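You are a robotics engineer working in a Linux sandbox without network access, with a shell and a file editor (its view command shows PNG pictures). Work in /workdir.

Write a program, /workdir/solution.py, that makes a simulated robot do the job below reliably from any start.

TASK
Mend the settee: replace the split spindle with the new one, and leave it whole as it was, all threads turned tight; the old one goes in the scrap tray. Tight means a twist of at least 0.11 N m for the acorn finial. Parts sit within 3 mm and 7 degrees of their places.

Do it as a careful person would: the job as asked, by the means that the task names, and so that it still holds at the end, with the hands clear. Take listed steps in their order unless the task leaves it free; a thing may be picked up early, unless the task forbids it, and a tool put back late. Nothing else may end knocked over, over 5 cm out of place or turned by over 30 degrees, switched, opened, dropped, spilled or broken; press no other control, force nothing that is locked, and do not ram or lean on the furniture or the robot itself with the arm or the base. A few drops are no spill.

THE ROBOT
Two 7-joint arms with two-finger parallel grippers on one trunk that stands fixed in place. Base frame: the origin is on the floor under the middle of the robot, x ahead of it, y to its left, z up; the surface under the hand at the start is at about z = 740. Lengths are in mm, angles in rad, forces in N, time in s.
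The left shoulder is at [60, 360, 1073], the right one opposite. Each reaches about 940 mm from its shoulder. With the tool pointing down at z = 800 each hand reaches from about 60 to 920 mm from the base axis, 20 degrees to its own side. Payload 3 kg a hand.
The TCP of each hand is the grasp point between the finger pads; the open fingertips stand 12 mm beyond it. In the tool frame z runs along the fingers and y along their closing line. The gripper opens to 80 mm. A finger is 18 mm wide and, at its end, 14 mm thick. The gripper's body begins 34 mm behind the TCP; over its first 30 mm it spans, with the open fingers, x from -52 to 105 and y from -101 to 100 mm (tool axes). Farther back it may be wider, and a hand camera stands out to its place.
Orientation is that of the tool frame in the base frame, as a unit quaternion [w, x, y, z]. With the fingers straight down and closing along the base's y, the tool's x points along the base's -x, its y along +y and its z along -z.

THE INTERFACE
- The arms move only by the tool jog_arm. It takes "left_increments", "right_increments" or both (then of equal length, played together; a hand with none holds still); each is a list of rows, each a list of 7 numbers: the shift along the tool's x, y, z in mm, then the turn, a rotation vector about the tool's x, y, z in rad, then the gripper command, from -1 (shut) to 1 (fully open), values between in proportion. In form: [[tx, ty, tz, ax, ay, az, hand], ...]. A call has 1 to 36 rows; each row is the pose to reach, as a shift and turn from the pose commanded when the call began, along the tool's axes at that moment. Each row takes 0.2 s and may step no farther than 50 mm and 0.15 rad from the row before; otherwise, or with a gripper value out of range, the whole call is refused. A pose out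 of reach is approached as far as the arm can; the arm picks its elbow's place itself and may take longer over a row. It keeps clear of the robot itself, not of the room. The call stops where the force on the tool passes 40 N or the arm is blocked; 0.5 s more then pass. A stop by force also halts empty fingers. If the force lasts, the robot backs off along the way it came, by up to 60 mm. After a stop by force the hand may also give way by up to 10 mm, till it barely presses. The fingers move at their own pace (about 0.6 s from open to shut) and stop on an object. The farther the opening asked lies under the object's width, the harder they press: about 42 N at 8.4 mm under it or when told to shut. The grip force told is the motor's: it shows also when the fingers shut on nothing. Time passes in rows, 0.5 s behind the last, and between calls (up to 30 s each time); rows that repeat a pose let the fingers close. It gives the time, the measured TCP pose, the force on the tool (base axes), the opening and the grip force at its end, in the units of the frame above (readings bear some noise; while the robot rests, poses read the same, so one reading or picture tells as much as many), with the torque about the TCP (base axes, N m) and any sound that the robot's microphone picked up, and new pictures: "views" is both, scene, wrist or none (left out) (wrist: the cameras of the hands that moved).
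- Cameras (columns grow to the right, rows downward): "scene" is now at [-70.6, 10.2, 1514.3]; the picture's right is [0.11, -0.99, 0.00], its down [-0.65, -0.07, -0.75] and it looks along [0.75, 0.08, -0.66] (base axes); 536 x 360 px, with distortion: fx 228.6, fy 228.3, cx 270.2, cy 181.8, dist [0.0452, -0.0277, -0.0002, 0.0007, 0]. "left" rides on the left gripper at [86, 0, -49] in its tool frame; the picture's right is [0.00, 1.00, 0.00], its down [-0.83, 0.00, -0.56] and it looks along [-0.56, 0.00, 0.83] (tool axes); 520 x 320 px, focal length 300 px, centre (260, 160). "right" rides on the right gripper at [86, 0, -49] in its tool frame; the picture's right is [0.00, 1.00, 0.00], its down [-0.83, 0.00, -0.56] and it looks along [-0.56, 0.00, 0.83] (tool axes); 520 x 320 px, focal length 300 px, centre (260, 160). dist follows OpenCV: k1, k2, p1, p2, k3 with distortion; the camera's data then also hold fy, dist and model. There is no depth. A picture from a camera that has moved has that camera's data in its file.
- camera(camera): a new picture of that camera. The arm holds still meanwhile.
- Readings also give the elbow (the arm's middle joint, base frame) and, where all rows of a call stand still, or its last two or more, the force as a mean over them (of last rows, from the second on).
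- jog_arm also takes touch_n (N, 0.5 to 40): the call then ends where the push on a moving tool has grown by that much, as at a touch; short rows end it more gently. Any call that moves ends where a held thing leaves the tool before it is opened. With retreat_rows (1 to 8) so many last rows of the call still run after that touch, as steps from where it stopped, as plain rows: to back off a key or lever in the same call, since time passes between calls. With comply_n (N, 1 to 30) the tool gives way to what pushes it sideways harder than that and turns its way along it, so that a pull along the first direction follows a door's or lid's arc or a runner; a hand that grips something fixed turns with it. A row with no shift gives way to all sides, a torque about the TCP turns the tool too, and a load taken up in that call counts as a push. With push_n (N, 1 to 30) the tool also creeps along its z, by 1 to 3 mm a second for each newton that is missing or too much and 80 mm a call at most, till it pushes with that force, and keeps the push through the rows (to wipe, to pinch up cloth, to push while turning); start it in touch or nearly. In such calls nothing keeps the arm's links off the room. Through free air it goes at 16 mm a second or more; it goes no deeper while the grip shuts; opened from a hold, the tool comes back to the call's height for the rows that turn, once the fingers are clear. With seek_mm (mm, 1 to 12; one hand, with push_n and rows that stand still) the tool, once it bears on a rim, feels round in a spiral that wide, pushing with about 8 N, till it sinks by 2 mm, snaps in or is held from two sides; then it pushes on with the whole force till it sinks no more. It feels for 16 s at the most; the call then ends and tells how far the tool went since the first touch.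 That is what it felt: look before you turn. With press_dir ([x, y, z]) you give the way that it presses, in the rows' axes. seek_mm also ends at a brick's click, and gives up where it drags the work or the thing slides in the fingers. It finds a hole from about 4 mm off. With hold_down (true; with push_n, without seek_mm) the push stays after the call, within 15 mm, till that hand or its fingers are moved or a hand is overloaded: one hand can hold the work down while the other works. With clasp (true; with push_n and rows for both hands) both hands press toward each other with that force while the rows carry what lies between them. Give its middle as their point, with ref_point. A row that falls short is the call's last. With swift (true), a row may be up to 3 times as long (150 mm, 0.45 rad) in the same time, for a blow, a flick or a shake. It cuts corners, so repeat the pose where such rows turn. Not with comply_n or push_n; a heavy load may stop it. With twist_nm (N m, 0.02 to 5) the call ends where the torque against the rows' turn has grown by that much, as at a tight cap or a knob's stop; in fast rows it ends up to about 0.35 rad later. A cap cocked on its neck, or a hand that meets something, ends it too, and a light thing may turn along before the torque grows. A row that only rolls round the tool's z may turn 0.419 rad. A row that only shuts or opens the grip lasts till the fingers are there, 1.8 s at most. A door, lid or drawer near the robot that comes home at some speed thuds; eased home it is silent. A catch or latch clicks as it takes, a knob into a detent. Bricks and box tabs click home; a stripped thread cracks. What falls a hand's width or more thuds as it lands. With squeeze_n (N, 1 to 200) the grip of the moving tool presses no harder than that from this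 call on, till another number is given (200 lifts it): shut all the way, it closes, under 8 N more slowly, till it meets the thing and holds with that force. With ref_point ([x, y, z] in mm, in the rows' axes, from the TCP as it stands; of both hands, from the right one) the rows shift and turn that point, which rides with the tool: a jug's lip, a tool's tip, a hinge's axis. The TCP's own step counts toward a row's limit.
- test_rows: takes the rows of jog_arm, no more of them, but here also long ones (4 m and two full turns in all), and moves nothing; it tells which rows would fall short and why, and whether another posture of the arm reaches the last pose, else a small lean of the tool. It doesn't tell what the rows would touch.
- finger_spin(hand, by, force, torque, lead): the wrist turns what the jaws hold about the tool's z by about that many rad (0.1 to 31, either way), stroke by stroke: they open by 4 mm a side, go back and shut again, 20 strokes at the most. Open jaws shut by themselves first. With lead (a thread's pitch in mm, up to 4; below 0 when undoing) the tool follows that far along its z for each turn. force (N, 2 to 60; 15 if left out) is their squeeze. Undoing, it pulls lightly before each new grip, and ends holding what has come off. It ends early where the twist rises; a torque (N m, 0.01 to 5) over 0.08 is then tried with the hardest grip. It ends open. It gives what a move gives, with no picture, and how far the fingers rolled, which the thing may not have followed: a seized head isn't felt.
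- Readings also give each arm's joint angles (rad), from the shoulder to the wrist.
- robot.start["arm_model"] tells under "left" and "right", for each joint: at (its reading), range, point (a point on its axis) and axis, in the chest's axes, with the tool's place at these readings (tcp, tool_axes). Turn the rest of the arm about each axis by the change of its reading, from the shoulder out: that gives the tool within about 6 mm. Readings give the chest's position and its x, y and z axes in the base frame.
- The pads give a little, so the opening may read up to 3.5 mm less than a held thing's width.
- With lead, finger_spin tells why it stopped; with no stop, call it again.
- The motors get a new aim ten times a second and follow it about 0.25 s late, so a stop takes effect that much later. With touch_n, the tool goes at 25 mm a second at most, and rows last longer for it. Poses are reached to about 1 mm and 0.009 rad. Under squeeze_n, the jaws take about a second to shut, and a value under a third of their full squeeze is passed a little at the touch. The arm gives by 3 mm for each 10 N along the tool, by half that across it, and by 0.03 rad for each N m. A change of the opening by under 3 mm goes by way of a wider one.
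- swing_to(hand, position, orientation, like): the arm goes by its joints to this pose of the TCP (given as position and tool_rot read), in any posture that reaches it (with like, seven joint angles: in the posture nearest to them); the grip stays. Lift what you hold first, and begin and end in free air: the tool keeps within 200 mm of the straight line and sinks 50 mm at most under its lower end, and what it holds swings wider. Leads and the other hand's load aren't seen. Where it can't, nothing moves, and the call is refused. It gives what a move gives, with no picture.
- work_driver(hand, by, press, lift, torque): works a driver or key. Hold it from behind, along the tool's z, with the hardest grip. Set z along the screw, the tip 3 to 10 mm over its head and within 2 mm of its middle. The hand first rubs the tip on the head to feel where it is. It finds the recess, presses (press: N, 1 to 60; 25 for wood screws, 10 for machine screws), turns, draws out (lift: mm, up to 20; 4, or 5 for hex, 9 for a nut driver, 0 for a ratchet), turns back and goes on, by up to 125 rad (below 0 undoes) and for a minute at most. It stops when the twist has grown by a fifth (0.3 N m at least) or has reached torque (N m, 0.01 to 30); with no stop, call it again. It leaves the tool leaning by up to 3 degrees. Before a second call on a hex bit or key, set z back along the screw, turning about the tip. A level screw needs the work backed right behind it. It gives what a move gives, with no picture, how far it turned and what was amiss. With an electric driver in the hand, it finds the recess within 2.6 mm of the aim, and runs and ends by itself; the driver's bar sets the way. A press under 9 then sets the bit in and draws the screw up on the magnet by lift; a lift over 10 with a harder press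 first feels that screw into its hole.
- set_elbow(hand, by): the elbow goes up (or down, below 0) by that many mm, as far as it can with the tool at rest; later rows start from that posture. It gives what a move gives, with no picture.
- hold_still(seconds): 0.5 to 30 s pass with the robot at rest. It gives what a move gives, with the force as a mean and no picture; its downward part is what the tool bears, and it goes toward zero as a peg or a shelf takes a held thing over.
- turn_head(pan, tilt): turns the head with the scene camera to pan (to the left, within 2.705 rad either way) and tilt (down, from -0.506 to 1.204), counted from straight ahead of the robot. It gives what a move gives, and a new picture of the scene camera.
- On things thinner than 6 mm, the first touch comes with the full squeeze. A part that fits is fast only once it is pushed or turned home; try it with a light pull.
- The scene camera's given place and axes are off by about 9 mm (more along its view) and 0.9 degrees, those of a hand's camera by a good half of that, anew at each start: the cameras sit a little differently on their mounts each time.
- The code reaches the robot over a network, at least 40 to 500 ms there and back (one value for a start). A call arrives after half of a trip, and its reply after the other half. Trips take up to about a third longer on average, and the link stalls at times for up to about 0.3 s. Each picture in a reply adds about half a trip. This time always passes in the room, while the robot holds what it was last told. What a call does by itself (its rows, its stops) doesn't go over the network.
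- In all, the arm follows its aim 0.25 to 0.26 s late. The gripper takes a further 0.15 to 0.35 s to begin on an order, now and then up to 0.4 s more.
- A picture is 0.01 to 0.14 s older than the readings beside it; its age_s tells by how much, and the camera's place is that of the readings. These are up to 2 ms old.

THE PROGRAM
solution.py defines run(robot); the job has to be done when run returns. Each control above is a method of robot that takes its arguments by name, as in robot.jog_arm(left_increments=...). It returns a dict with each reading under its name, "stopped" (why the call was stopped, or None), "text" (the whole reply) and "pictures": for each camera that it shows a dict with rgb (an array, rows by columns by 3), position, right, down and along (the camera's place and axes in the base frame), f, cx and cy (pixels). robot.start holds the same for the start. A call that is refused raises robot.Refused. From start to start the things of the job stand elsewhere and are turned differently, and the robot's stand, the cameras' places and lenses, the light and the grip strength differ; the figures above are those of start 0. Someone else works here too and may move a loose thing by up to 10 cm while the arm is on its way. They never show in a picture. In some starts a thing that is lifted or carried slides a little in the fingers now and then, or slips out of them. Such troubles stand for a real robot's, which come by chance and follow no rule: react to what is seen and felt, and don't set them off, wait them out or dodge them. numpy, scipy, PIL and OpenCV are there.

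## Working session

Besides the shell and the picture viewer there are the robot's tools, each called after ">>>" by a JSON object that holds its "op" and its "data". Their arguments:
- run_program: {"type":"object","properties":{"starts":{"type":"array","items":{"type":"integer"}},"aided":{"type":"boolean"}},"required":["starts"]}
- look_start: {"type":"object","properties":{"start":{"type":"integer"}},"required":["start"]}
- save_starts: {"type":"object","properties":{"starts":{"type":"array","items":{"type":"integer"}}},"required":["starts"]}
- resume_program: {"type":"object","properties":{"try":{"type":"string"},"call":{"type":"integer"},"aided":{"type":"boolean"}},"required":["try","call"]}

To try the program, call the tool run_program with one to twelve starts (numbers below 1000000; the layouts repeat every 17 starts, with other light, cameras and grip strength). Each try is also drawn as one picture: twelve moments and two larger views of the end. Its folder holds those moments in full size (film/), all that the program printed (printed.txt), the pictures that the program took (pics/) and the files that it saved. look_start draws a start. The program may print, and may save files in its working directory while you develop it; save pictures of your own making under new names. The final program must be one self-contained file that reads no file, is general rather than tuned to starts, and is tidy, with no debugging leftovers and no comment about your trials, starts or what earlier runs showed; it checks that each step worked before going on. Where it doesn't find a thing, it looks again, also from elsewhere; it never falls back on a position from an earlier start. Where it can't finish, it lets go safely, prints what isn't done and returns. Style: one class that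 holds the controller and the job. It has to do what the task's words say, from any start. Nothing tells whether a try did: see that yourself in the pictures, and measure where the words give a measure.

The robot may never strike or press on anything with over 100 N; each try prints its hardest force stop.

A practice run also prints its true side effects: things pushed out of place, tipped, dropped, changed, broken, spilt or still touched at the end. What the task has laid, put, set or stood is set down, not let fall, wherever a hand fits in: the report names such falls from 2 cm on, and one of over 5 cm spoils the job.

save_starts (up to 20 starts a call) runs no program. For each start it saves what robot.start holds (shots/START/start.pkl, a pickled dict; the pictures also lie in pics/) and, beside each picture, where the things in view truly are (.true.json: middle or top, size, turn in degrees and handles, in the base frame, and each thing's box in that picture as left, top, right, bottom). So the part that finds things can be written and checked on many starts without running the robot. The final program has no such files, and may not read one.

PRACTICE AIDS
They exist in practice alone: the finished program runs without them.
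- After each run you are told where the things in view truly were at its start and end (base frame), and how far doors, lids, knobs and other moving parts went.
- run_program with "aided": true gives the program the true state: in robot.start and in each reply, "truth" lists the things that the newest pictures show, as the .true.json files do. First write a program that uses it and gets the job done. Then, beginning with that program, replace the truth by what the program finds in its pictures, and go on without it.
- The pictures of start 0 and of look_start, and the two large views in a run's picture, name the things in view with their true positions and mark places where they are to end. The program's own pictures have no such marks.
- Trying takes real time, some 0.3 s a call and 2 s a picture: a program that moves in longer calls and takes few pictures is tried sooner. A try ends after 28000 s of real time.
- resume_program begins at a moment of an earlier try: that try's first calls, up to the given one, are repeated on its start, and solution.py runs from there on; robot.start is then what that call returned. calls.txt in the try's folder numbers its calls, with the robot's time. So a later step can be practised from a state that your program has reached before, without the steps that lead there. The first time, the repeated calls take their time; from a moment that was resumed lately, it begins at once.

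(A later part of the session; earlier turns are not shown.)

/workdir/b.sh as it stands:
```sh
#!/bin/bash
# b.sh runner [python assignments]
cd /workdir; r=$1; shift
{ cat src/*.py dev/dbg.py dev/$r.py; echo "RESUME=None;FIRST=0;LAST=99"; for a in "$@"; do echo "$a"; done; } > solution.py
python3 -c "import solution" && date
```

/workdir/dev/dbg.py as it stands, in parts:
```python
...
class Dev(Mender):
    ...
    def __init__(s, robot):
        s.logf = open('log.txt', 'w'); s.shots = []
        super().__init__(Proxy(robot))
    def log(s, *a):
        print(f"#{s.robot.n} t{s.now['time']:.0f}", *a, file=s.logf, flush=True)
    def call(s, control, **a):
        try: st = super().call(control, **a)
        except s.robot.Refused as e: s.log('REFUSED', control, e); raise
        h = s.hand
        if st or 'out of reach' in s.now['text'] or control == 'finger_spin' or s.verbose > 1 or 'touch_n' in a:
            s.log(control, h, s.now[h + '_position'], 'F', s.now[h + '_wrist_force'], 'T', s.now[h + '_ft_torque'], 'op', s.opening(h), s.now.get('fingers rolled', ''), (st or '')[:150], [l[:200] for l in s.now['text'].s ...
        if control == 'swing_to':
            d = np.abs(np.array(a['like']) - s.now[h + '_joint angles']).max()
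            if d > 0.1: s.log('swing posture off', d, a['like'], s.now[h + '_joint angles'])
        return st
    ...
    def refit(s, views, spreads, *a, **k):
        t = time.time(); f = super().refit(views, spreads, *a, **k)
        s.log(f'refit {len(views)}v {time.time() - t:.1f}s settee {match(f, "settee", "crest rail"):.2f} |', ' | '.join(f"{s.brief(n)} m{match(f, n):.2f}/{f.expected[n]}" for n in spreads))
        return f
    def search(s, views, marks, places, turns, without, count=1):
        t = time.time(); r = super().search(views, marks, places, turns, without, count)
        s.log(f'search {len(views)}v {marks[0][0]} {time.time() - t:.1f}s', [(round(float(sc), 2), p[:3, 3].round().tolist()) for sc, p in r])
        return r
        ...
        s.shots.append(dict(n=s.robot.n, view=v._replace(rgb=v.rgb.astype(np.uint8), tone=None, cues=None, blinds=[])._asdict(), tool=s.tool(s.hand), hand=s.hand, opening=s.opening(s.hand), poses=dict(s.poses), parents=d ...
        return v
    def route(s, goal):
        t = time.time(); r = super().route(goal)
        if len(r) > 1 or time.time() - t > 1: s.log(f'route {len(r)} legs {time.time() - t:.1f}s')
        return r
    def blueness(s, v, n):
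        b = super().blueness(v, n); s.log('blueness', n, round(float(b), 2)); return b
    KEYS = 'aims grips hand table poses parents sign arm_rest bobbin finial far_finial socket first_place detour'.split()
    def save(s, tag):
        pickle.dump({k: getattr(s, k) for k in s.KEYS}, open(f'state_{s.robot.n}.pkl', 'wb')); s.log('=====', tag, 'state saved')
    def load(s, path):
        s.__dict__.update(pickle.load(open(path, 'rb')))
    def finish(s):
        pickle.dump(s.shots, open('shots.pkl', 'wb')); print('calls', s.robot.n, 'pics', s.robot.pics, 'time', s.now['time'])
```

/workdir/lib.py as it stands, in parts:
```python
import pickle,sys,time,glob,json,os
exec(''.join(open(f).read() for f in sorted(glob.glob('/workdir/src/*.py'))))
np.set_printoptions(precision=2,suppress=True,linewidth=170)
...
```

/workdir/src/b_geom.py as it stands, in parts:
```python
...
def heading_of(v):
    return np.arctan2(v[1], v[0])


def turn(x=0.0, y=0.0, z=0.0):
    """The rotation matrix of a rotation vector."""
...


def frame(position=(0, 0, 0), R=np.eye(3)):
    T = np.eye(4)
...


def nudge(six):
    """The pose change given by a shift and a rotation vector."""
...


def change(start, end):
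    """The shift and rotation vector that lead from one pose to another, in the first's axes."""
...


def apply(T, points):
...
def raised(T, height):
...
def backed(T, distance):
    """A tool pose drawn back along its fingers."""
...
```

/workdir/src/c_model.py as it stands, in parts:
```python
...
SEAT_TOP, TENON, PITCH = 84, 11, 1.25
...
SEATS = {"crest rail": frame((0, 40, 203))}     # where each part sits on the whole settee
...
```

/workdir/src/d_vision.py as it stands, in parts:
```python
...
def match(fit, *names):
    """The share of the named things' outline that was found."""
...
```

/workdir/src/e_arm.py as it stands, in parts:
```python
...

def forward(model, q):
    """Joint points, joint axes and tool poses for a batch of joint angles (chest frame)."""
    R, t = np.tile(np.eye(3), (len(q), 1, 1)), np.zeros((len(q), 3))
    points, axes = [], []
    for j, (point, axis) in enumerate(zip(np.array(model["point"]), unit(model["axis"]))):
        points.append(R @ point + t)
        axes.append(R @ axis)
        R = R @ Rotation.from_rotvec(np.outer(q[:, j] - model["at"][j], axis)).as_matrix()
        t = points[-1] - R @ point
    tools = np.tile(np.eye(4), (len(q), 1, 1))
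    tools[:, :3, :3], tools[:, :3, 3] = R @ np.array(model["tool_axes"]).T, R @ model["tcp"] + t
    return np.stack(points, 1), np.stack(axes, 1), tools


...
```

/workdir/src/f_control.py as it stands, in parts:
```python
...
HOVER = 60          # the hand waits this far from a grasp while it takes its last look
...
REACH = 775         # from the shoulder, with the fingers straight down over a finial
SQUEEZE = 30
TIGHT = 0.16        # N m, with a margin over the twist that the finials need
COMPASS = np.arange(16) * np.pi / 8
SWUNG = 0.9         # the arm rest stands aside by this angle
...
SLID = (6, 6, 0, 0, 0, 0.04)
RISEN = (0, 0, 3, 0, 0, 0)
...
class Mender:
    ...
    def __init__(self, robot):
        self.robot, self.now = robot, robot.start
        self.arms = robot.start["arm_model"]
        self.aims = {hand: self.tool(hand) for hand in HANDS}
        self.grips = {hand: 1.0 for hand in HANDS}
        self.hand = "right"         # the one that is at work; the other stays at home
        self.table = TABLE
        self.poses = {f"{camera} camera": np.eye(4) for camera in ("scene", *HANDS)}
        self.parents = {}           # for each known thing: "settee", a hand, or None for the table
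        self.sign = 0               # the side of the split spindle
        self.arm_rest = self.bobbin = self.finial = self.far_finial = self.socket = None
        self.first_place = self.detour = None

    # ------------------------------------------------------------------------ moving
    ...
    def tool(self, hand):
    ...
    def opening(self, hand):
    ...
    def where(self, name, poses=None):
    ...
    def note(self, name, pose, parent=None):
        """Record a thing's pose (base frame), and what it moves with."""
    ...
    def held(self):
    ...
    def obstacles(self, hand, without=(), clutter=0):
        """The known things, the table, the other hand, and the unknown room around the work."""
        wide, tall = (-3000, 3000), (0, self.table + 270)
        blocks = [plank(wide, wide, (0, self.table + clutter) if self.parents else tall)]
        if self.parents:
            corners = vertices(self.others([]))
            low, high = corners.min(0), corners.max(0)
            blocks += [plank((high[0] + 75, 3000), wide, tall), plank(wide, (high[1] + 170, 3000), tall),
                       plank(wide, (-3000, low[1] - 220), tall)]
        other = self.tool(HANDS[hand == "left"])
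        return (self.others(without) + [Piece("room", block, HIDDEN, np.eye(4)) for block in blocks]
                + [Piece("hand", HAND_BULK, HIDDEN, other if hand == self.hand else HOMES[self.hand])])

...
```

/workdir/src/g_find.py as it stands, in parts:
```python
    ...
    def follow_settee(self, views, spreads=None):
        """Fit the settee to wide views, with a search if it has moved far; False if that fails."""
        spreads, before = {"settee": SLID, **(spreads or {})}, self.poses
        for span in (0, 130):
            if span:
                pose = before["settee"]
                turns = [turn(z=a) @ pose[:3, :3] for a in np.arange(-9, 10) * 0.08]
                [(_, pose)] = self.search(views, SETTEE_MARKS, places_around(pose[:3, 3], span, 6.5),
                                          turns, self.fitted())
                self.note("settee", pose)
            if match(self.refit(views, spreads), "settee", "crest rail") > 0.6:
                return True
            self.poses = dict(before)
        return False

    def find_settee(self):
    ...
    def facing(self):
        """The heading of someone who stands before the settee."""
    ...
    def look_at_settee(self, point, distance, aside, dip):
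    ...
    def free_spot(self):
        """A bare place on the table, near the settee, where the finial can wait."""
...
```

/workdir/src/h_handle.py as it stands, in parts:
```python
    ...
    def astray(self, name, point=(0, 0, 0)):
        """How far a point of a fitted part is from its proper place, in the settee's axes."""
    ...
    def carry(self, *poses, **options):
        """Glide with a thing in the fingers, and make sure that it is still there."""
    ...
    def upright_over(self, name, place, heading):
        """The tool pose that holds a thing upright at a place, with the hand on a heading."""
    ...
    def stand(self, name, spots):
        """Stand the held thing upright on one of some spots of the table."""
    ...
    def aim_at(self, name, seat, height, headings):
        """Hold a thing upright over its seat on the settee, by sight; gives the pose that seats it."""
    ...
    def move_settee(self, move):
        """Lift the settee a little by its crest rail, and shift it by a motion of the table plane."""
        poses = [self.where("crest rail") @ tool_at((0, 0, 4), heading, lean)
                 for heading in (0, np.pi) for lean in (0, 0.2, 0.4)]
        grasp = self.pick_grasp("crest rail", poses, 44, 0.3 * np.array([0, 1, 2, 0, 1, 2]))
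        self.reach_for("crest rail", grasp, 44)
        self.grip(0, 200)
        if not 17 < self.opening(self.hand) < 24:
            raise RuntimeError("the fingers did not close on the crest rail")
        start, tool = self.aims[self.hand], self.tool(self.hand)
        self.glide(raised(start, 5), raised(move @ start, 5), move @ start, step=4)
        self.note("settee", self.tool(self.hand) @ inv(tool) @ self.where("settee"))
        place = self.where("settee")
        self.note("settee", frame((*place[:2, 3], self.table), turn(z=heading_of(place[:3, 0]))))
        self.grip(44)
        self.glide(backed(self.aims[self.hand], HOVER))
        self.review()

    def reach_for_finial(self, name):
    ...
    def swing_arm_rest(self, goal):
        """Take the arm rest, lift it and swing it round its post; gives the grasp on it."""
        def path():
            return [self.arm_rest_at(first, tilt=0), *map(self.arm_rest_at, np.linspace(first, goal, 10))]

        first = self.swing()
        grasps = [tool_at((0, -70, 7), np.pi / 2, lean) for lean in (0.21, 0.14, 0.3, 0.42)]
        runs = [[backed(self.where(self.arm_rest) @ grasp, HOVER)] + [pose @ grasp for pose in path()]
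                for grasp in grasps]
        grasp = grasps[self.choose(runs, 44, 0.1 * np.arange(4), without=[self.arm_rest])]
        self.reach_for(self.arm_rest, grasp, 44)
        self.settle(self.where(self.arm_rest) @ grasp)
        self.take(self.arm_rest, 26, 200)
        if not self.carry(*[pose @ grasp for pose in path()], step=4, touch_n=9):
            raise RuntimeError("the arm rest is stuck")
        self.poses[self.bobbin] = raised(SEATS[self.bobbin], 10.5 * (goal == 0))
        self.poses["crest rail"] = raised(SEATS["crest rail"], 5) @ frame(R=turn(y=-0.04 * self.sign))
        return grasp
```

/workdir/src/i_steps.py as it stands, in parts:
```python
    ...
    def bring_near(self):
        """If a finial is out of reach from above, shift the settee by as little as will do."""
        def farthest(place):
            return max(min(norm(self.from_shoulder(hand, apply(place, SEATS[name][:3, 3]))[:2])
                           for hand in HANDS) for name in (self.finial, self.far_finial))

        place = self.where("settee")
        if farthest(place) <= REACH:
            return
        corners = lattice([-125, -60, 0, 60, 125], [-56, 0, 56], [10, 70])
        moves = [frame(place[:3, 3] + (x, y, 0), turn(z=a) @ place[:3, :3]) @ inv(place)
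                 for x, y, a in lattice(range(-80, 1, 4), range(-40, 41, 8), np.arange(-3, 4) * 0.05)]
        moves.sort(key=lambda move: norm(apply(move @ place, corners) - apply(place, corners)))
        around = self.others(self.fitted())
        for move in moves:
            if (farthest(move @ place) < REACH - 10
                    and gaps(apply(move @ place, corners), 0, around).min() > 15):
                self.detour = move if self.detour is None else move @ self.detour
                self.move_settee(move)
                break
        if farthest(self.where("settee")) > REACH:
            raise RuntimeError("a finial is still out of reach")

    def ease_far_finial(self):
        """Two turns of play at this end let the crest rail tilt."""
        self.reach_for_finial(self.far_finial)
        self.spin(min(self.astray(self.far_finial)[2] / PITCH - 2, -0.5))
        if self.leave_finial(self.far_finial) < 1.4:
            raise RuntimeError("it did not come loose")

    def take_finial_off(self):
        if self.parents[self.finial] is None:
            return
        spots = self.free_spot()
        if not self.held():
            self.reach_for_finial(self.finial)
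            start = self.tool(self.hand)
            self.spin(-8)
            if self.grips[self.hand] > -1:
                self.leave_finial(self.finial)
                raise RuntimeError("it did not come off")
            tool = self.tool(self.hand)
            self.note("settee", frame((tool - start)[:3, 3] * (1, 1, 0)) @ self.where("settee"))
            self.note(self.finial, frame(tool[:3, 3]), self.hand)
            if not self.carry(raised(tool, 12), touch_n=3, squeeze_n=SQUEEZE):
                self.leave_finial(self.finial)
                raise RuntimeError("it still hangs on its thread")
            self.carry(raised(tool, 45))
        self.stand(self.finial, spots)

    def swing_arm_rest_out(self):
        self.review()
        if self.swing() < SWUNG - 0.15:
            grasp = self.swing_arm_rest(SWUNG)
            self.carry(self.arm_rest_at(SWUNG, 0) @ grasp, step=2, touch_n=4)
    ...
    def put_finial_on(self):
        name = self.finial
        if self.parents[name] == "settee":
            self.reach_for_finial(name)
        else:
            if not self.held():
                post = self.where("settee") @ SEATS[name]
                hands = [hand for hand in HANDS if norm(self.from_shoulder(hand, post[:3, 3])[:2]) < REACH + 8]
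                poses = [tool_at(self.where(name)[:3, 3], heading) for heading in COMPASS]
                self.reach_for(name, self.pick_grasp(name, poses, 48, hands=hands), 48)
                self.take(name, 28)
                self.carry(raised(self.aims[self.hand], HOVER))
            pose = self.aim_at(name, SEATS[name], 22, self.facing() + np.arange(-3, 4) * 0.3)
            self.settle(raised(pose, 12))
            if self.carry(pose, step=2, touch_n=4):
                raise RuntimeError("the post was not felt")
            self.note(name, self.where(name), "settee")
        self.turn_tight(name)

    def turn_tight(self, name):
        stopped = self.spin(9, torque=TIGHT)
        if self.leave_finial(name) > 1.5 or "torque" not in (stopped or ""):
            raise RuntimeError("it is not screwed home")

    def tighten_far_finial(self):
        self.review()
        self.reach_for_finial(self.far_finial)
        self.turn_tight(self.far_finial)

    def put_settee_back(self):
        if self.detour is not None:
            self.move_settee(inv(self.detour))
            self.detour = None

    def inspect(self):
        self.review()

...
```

```bash
cd /workdir; cat > ed.py <<'E'
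import re,glob
def rep(old,new,count=1):
    hits=[f for f in glob.glob('/workdir/src/*.py') if old in open(f).read()]
    assert len(hits)==1,(old,hits)
    s=open(hits[0]).read(); assert count==0 or s.count(old)==count,(old,s.count(old))
    open(hits[0],'w').write(s.replace(old,new))
def method(name,new):
    """replace a whole method or function"""
    for f in glob.glob('/workdir/src/*.py'):
        s=open(f).read()
        m=re.search(r'^( {0,4})def '+name+r'\(.*?(?=^\1def |^\1# ---|^(?=\S)|\Z)' ,s,re.S|re.M) if re.search(r'^    def '+name+r'\(',s,re.M) else None
        if re.search(r'^    def '+name+r'\(',s,re.M):
            a=re.search(r'^    def '+name+r'\(',s,re.M).start(); m=re.search(r'^(    def |    # ---|\S)',s[a+5:].split('\n',1)[1],re.M)
            off=s.index('\n',a)+1; b=off+m.start() if m else len(s)
            open(f,'w').write(s[:a]+(new.strip('\n')+'\n\n' if new.strip() else '')+s[b:]); return
        if re.search(r'^def '+name+r'\(',s,re.M):
            a=re.search(r'^def '+name+r'\(',s,re.M).start(); off=s.index('\n',a)+1; m=re.search(r'^\S',s[off:],re.M); b=off+m.start() if m else len(s)
            open(f,'w').write(s[:a]+(new.strip('\n')+'\n\n\n' if new.strip() else '')+s[b:]); return
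    raise KeyError(name)
E
python3 - <<'E'
import sys; sys.path.insert(0,'/workdir')
from ed import *
method('glide','''
    def play(self, rows, **options):
        """Run rows of the working hand; False if they were stopped or fell short."""
        hand = self.hand
        stopped = self.call("jog_arm", **{f"{hand}_increments": np.array(rows).tolist()}, **options)
        arrived = not stopped and "out of reach" not in self.now["text"]
        self.aims[hand] = self.aims[hand] @ nudge(rows[-1][:6]) if arrived else self.tool(hand)
        self.grips[hand] = rows[-1][6]
        return arrived

    def glide(self, *poses, step=30, **options):
        """Move the tool in straight lines through the poses; False if it was stopped."""
        path = [self.aims[self.hand]]
        for pose in poses:
            start, move = path[-1], change(path[-1], pose)
            count = int(max(norm(move[:3]), norm(move[3:]) * 250) / step) + 1
            path += [start @ nudge(move * k / count) for k in range(1, count + 1)]
        return all(self.play([[*change(self.aims[self.hand], pose), self.grips[self.hand]]
                              for pose in path[first:first + 36]], **options)
                   for first in range(1, len(path), 36))
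''')
method('grip','''
    def grip(self, opening):
        self.play([[0, 0, 0, 0, 0, 0, opening / 40 - 1]])

    def wrist(self):
        """How far the wrist is rolled about the tool's z, from the middle of its range."""
        model = self.arms[self.hand]
        sense = np.sign(np.dot(model["axis"][6], model["tool_axes"][2]))
        return sense * (self.now[f"{self.hand}_joint angles"][6] - np.mean(model["range"][6]))

    def roll(self, angle, lead=PITCH, **options):
        """Turn the shut fingers clockwise, following a thread; False if that was stopped."""
        return self.play(rolls(angle, lead, -1), **options)

    def regrip(self, wrist):
        """Loosen the fingers round a finial, wind the wrist to an angle, and shut them again."""
        rows = [[0, 0, 0, 0, 0, 0, 0]] + rolls(wrist - self.wrist(), 0, 0)
        if not self.play(rows + [[*rows[-1][:6], -1]]) or not 23 < self.opening(self.hand) < 30:
            raise RuntimeError("the fingers did not close on the finial")
''')
method('spin','')
rep('''def forward(model, q):''','''def rolls(angle, lead, grip):
    """Rows that roll the tool about its z and go along it by the lead with each turn."""
    return [[0, 0, lead * a / (2 * np.pi), 0, 0, a, grip]
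            for a in np.linspace(0, angle, int(abs(angle) / 0.415) + 2)[1:]]


def forward(model, q):''')
rep('''SQUEEZE = 30
TIGHT = 0.16        # N m, with a margin over the twist that the finials need
''','''WOUND = 2.55        # the wrist rolls this far to either side in a stroke
TIGHT = 0.125       # N m, with a margin over the twist that the finials need
''')
rep("self.table + 270","self.table + 255")
rep("        self.first_place = self.detour = None\n","        self.first_place = None     # where the settee belongs\n")
method('take','''
    def take(self, name, width):
        self.grip(0)
        if not width - 4.5 < self.opening(self.hand) < width + 2:
            raise RuntimeError(f"the fingers did not close on the {name}")
        self.note(name, self.where(name), self.hand)
''')
rep("self.grip(0, 200)","self.grip(0)"); rep("self.take(self.arm_rest, 26, 200)","self.take(self.arm_rest, 26)")
rep("for pose in path()], step=4, touch_n=9)","for pose in path()], step=7, touch_n=9)")
method('leave_finial','''
    def centre_on(self, name):
        """Note that turning a finial has drawn its post under the hand."""
        drift = self.tool(self.hand)[:3, 3] - apply(self.where("settee"), SEATS[name][:3, 3])
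        self.note("settee", frame(drift * (1, 1, 0)) @ self.where("settee"))
        self.note(name, self.where("settee") @ raised(SEATS[name], drift[2]), "settee")

    def leave_finial(self, name):
        """Draw back from a finial that was turned, and see how high it stands on its post."""
        self.centre_on(name)
        self.grip(48)
        self.glide(backed(self.aims[self.hand], HOVER))
        view = self.look_at_settee(SEATS[name][:3, 3] * (0.7, 1, 0.75), 270, 0, 0.65)
        if not (self.follow_settee([view]) and match(self.refit([view], {name: RISEN}), name) > 0.5):
            raise RuntimeError(f"the {name} is not seen on its post")
        return self.astray(name)[2]

    def turn_tight(self, name):
        """Run a finial down its thread in quick strokes, then turn it slowly till it is tight."""
        for _ in range(14):
            if self.wrist() > WOUND - 0.5 or self.grips[self.hand] > -1:
                self.regrip(-WOUND)
            if self.roll(WOUND - self.wrist(), twist_nm=0.07):
                continue
            if self.wrist() > WOUND - 0.4:
                self.regrip(WOUND - 1.5)
            twists = []
            while len(twists) < 2 or (len(twists) < 8 and np.mean(twists[-2:]) > 0.05):
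                self.roll(0.065)
                twists.append(self.now[f"{self.hand}_ft_torque"][2])
                if len(twists) > 3 and np.mean(twists[-3:]) > TIGHT:
                    if self.leave_finial(name) > 1.5:
                        raise RuntimeError("it is tight but not screwed home")
                    return
        raise RuntimeError("it does not get tight")
''')
src=open('/workdir/src/i_steps.py').read()
a=src.index('    def turn_tight'); b=src.index('    def tighten_far_finial'); open('/workdir/src/i_steps.py','w').write(src[:a]+src[b:])
rep('''                self.detour = move if self.detour is None else move @ self.detour
''','')
method('ease_far_finial','''
    def ease_far_finial(self):
        """A little play at this end lets the crest rail tilt."""
        self.reach_for_finial(self.far_finial)
        for _ in range(1 if self.astray(self.far_finial)[2] > 0.7 else 2):
            self.regrip(WOUND)
            self.roll(-2 * WOUND)
        if self.leave_finial(self.far_finial) < 1.2:
            raise RuntimeError("it did not come loose")
''')
method('take_finial_off','''
    def take_finial_off(self):
        name = self.finial
        if self.parents[name] is None:
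            return
        spots = self.free_spot()
        if not self.held():
            self.reach_for_finial(name)
            rise = self.astray(name)[2]
            while not self.held():
                if rise > 12:
                    raise RuntimeError("it does not come off")
                self.regrip(WOUND)
                self.roll(-2 * WOUND)
                rise += PITCH * WOUND / np.pi
                start = self.aims[self.hand]
                if rise > 6.5 and self.glide(raised(start, 6), step=2, touch_n=2):
                    self.centre_on(name)
                    self.note(name, self.where(name), self.hand)
                elif rise > 6.5:
                    self.glide(start)
            self.carry(raised(self.aims[self.hand], 40))
        self.stand(name, spots)
''')
rep('''            pose = self.aim_at(name, SEATS[name], 22, self.facing() + np.arange(-3, 4) * 0.3)
''','''            pose = self.aim_at(name, SEATS[name], 22, self.facing() + np.arange(-3, 4) * 0.3)
            wind = -WOUND - self.wrist()
            self.roll(wind, 0)
            pose = self.upright_over(name, apply(pose, self.poses[name][:3, 3]),
                                     heading_of(self.aims[self.hand][:3, 1]) - np.pi / 2)
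''')
method('put_settee_back','''
    def put_settee_back(self):
        place = self.where("settee")
        off = change(self.first_place, place)
        if norm(off[:2]) > 25 or abs(off[5]) > 0.25:
            self.move_settee(self.first_place @ inv(place))
''')
rep('''            if match(self.refit(views, spreads), "settee", "crest rail") > 0.6:
                return True
''','''            if match(self.refit(views, spreads), "settee", "crest rail") > 0.6:
                if self.first_place is not None and norm((self.poses["settee"] - before["settee"])[:3, 3]) > 35:
                    self.first_place = self.poses["settee"] @ inv(before["settee"]) @ self.first_place
                return True
''')
rep('''        spreads, before = {"settee": SLID, **(spreads or {})}, self.poses
''','''        spreads, before = {"settee": SLID, **(spreads or {})}, dict(self.poses)
''')
E
sed -i 's/ first_place detour/ first_place/' dev/dbg.py
sed -i "s/or control == 'finger_spin' or s.verbose > 1 or 'touch_n' in a:/or s.verbose > 1 or 'touch_n' in a or (control == 'jog_arm' and s.opening(h) < 30):/; s/s.now.get('fingers rolled', ''), /f'w{s.wrist():.2f}', /" dev/dbg.py
python3 - <<'E'
s=open('/workdir/dev/dbg.py').read()
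s=s.replace('''print(f"#{s.robot.n} t{s.now['time']:.0f}"''','''print(f"#{s.robot.n} t{s.now['time']:.0f} r{(time.time() - s.t0) / 60:.1f}"''').replace("s.shots = []","s.shots = []; s.t0 = time.time()")
s=s.replace("(st or '')[:150]","(st or '').replace('stopped in ', '').replace(' hand): the', '').split(';')[0][:110]")
s=s.replace("s.__dict__.update(pickle.load(open(path, 'rb')))","s.__dict__.update(pickle.load(open(path, 'rb'))); s.robot.n = int(path.split('_')[-1][:-4])")
open('/workdir/dev/dbg.py','w').write(s)
E
./b.sh r_steps
```

```text
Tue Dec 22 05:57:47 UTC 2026
```

>>> {"op": "run_program", "data": {"starts": [4,0,3,14], "aided": true}}

```text
start 4: the program ran to its end; ended at 190 s after 95 calls; force stops 0; side effects: none; picture: runs/021_start4/film.png
truly, at the start (base frame, mm): settee seat middle [477.0, 6.0, 851.0], turned -90.0 degrees; long back rod middle [517.0, 68.0, 878.0], turned -90.0 degrees; long back rod middle [517.0, 26.0, 878.0], turned -90.0 degrees; long back rod middle [516.0, -16.0, 878.0], turned -90.0 degrees; long back rod middle [516.0, -58.0, 878.0], turned -90.0 degrees; spindle middle [437.0, 111.0, 847.0], turned -90.0 degrees; spindle middle [687.0, 78.0, 774.0], turned 32.0 degrees; arm rest middle [477.0, 111.0, 876.0], turned -90.0 degrees; post bobbin middle [517.0, 110.0, 907.0], turned -90.0 degrees; arm rest middle [476.0, -99.0, 876.0], turned -90.0 degrees; post bobbin middle [516.0, -100.0, 907.0], turned -90.0 degrees; crest rail middle [516.0, 5.0, 943.0], turned -90.0 degrees; acorn finial middle [517.0, 110.0, 972.0], turned -90.0 degrees; acorn finial middle [516.0, -100.0, 972.0], turned -90.0 degrees; split spindle middle [436.0, -99.0, 847.0], turned -90.0 degrees; doll scrap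 tray top [693.0, -96.0, 744.0], turned -31.0 degrees
truly, at the end (base frame, mm): settee seat middle [481.0, 2.0, 851.0], turned -85.0 degrees; long back rod middle [516.0, 68.0, 878.0], turned -85.0 degrees; long back rod middle [519.0, 26.0, 878.0], turned -85.0 degrees; long back rod middle [523.0, -15.0, 878.0], turned -85.0 degrees; long back rod middle [526.0, -57.0, 878.0], turned -85.0 degrees; spindle middle [433.0, 104.0, 847.0], turned -85.0 degrees; spindle middle [687.0, 78.0, 774.0], turned 32.0 degrees; arm rest middle [472.0, 107.0, 876.0], turned -85.0 degrees; post bobbin middle [512.0, 110.0, 907.0], turned -85.0 degrees; arm rest middle [490.0, -103.0, 876.0], turned -85.0 degrees; post bobbin middle [530.0, -99.0, 907.0], turned -85.0 degrees; crest rail middle [521.0, 5.0, 943.0], turned -85.0 degrees; acorn finial middle [512.0, 110.0, 974.0], turned 135.0 degrees; acorn finial middle [529.0, -265.0, 757.0], turned -105.0 degrees; split spindle middle [451.0, -106.0, 847.0], turned -85.0 degrees; doll scrap tray top [693.0, -96.0, 744.0], turned -31.0 degrees
Traceback (most recent call last):
  File "solution.py", line 1418, in run
    step(); m.save(text)
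    ~~~~^^
  File "solution.py", line 1207, in swing_arm_rest_out
    grasp = self.swing_arm_rest(SWUNG)
  File "solution.py", line 1138, in swing_arm_rest
    grasp = grasps[self.choose(runs, 44, 0.1 * np.arange(4), without=[self.arm_rest])]
                   ~~~~~~~~~~~^^^^^^^^^^^^^^^^^^^^^^^^^^^^^^^^^^^^^^^^^^^^^^^^^^^^^^^
  File "solution.py", line 642, in choose
    raise RuntimeError("no hand can get there")
RuntimeError: no hand can get there

calls 95 pics 24 time 189.7

start 0: the program ran to its end; ended at 64 s after 34 calls; force stops 0; side effects: none; picture: runs/021_start0/film.png
truly, at the start (base frame, mm): settee seat middle [683.0, 82.0, 851.0], turned -59.0 degrees; long back rod middle [685.0, 156.0, 878.0], turned -59.0 degrees; long back rod middle [706.0, 120.0, 878.0], turned -59.0 degrees; long back rod middle [728.0, 84.0, 878.0], turned -59.0 degrees; long back rod middle [749.0, 48.0, 878.0], turned -59.0 degrees; spindle middle [595.0, 151.0, 847.0], turned -59.0 degrees; spindle middle [642.0, 327.0, 774.0], turned 174.0 degrees; arm rest middle [629.0, 172.0, 876.0], turned -59.0 degrees; post bobbin middle [663.0, 192.0, 907.0], turned -59.0 degrees; arm rest middle [737.0, -8.0, 876.0], turned -59.0 degrees; post bobbin middle [771.0, 12.0, 907.0], turned -59.0 degrees; crest rail middle [717.0, 102.0, 943.0], turned -59.0 degrees; acorn finial middle [663.0, 192.0, 972.0], turned -59.0 degrees; acorn finial middle [771.0, 12.0, 972.0], turned -59.0 degrees; split spindle middle [702.0, -29.0, 847.0], turned -59.0 degrees; doll scrap tray top [690.0, -150.0, 744.0], turned -90.0 degrees
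truly, at the end (base frame, mm): settee seat middle [683.0, 82.0, 851.0], turned -59.0 degrees; long back rod middle [685.0, 156.0, 878.0], turned -59.0 degrees; long back rod middle [706.0, 120.0, 878.0], turned -59.0 degrees; long back rod middle [728.0, 84.0, 878.0], turned -59.0 degrees; long back rod middle [749.0, 48.0, 878.0], turned -59.0 degrees; spindle middle [595.0, 151.0, 847.0], turned -59.0 degrees; spindle middle [642.0, 327.0, 774.0], turned 174.0 degrees; arm rest middle [629.0, 172.0, 876.0], turned -59.0 degrees; post bobbin middle [663.0, 192.0, 907.0], turned -59.0 degrees; arm rest middle [737.0, -8.0, 876.0], turned -59.0 degrees; post bobbin middle [771.0, 12.0, 907.0], turned -59.0 degrees; crest rail middle [717.0, 102.0, 943.0], turned -59.0 degrees; acorn finial middle [663.0, 192.0, 972.0], turned -59.0 degrees; acorn finial middle [771.0, 12.0, 972.0], turned -59.0 degrees; split spindle middle [702.0, -29.0, 847.0], turned -59.0 degrees; doll scrap tray top [690.0, -150.0, 744.0], turned -90.0 degrees
Traceback (most recent call last):
  File "solution.py", line 1418, in run
    step(); m.save(text)
    ~~~~^^
  File "solution.py", line 1167, in bring_near
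    self.move_settee(move)
    ~~~~~~~~~~~~~~~~^^^^^^
  File "solution.py", line 1066, in move_settee
    grasp = self.pick_grasp("crest rail", poses, 44, 0.3 * np.array([0, 1, 2, 0, 1, 2]))
  File "solution.py", line 983, in pick_grasp
    number = self.choose(runs, opening, costs, without=[name], **limits)
  File "solution.py", line 642, in choose
    raise RuntimeError("no hand can get there")
RuntimeError: no hand can get there

calls 34 pics 16 time 63.2

start 3: the program ran to its end; ended at 202 s after 97 calls; force stops 0; side effects: none; picture: runs/021_start3/film.png
truly, at the start (base frame, mm): settee seat middle [412.0, 24.0, 851.0], turned -96.0 degrees; long back rod middle [458.0, 83.0, 878.0], turned -96.0 degrees; long back rod middle [454.0, 41.0, 878.0], turned -96.0 degrees; long back rod middle [450.0, -1.0, 878.0], turned -96.0 degrees; long back rod middle [445.0, -43.0, 878.0], turned -96.0 degrees; spindle middle [383.0, 133.0, 847.0], turned -96.0 degrees; spindle middle [675.0, -21.0, 774.0], turned -170.0 degrees; arm rest middle [423.0, 129.0, 876.0], turned -96.0 degrees; post bobbin middle [462.0, 125.0, 907.0], turned -96.0 degrees; arm rest middle [401.0, -80.0, 876.0], turned -96.0 degrees; post bobbin middle [441.0, -84.0, 907.0], turned -96.0 degrees; crest rail middle [452.0, 20.0, 943.0], turned -96.0 degrees; acorn finial middle [462.0, 125.0, 972.0], turned -96.0 degrees; acorn finial middle [441.0, -84.0, 972.0], turned -96.0 degrees; split spindle middle [361.0, -76.0, 847.0], turned -96.0 degrees; doll scrap tray top [667.0, -115.0, 744.0], turned 16.0 degrees
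truly, at the end (base frame, mm): settee seat middle [402.0, 21.0, 851.0], turned -89.0 degrees; long back rod middle [440.0, 85.0, 878.0], turned -89.0 degrees; long back rod middle [441.0, 43.0, 878.0], turned -89.0 degrees; long back rod middle [442.0, 1.0, 878.0], turned -89.0 degrees; long back rod middle [443.0, -41.0, 878.0], turned -89.0 degrees; spindle middle [359.0, 126.0, 847.0], turned -89.0 degrees; spindle middle [675.0, -21.0, 774.0], turned -170.0 degrees; arm rest middle [399.0, 126.0, 876.0], turned -89.0 degrees; post bobbin middle [439.0, 127.0, 907.0], turned -89.0 degrees; arm rest middle [404.0, -84.0, 876.0], turned -89.0 degrees; post bobbin middle [444.0, -83.0, 907.0], turned -89.0 degrees; crest rail middle [441.0, 22.0, 943.0], turned -89.0 degrees; acorn finial middle [439.0, 127.0, 974.0], turned 135.0 degrees; acorn finial middle [421.0, -244.0, 757.0], turned 30.0 degrees; split spindle middle [364.0, -84.0, 847.0], turned -89.0 degrees; doll scrap tray top [667.0, -115.0, 744.0], turned 16.0 degrees
Traceback (most recent call last):
  File "solution.py", line 1418, in run
    step(); m.save(text)
    ~~~~^^
  File "solution.py", line 1207, in swing_arm_rest_out
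    grasp = self.swing_arm_rest(SWUNG)
  File "solution.py", line 1138, in swing_arm_rest
    grasp = grasps[self.choose(runs, 44, 0.1 * np.arange(4), without=[self.arm_rest])]
                   ~~~~~~~~~~~^^^^^^^^^^^^^^^^^^^^^^^^^^^^^^^^^^^^^^^^^^^^^^^^^^^^^^^
  File "solution.py", line 642, in choose
    raise RuntimeError("no hand can get there")
RuntimeError: no hand can get there

calls 97 pics 24 time 201.3

start 14: the program ran to its end; ended at 187 s after 81 calls; force stops 0; side effects: doll finial is still touched; picture: runs/021_start14/film.png
truly, at the start (base frame, mm): settee seat middle [551.0, -113.0, 851.0], turned -122.0 degrees; long back rod middle [618.0, -81.0, 878.0], turned -122.0 degrees; long back rod middle [596.0, -117.0, 878.0], turned -122.0 degrees; long back rod middle [573.0, -152.0, 878.0], turned -122.0 degrees; long back rod middle [551.0, -188.0, 878.0], turned -122.0 degrees; spindle middle [573.0, -3.0, 847.0], turned -122.0 degrees; spindle middle [786.0, -8.0, 774.0], turned -153.0 degrees; arm rest middle [607.0, -24.0, 876.0], turned -122.0 degrees; post bobbin middle [640.0, -46.0, 907.0], turned -122.0 degrees; arm rest middle [494.0, -202.0, 876.0], turned -122.0 degrees; post bobbin middle [528.0, -223.0, 907.0], turned -122.0 degrees; crest rail middle [584.0, -135.0, 943.0], turned -122.0 degrees; acorn finial middle [641.0, -46.0, 972.0], turned -122.0 degrees; acorn finial middle [528.0, -223.0, 972.0], turned -122.0 degrees; split spindle middle [461.0, -181.0, 847.0], turned -122.0 degrees; doll scrap tray top [774.0, -243.0, 744.0], turned -155.0 degrees
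truly, at the end (base frame, mm): settee seat middle [553.0, -115.0, 851.0], turned -119.0 degrees; long back rod middle [619.0, -79.0, 878.0], turned -119.0 degrees; long back rod middle [598.0, -116.0, 878.0], turned -119.0 degrees; long back rod middle [578.0, -153.0, 878.0], turned -119.0 degrees; long back rod middle [558.0, -189.0, 878.0], turned -119.0 degrees; spindle middle [569.0, -3.0, 847.0], turned -119.0 degrees; spindle middle [786.0, -8.0, 774.0], turned -153.0 degrees; arm rest middle [604.0, -23.0, 876.0], turned -119.0 degrees; post bobbin middle [639.0, -42.0, 907.0], turned -119.0 degrees; arm rest middle [503.0, -207.0, 876.0], turned -119.0 degrees; post bobbin middle [537.0, -226.0, 907.0], turned -119.0 degrees; crest rail middle [588.0, -134.0, 943.0], turned -119.0 degrees; acorn finial middle [639.0, -42.0, 974.0], turned 103.0 degrees; acorn finial middle [537.0, -226.0, 1025.0], turned 58.0 degrees; split spindle middle [468.0, -187.0, 847.0], turned -119.0 degrees; doll scrap tray top [774.0, -243.0, 744.0], turned -155.0 degrees
Traceback (most recent call last):
  File "solution.py", line 1418, in run
    step(); m.save(text)
    ~~~~^^
  File "solution.py", line 1202, in take_finial_off
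    self.stand(name, spots)
    ~~~~~~~~~~^^^^^^^^^^^^^
  File "solution.py", line 1037, in stand
    number = self.choose(runs, 48, np.arange(len(aims)) * 0.003, [self.hand], without=[name])
  File "solution.py", line 642, in choose
    raise RuntimeError("no hand can get there")
RuntimeError: no hand can get there

calls 81 pics 21 time 186.6
```

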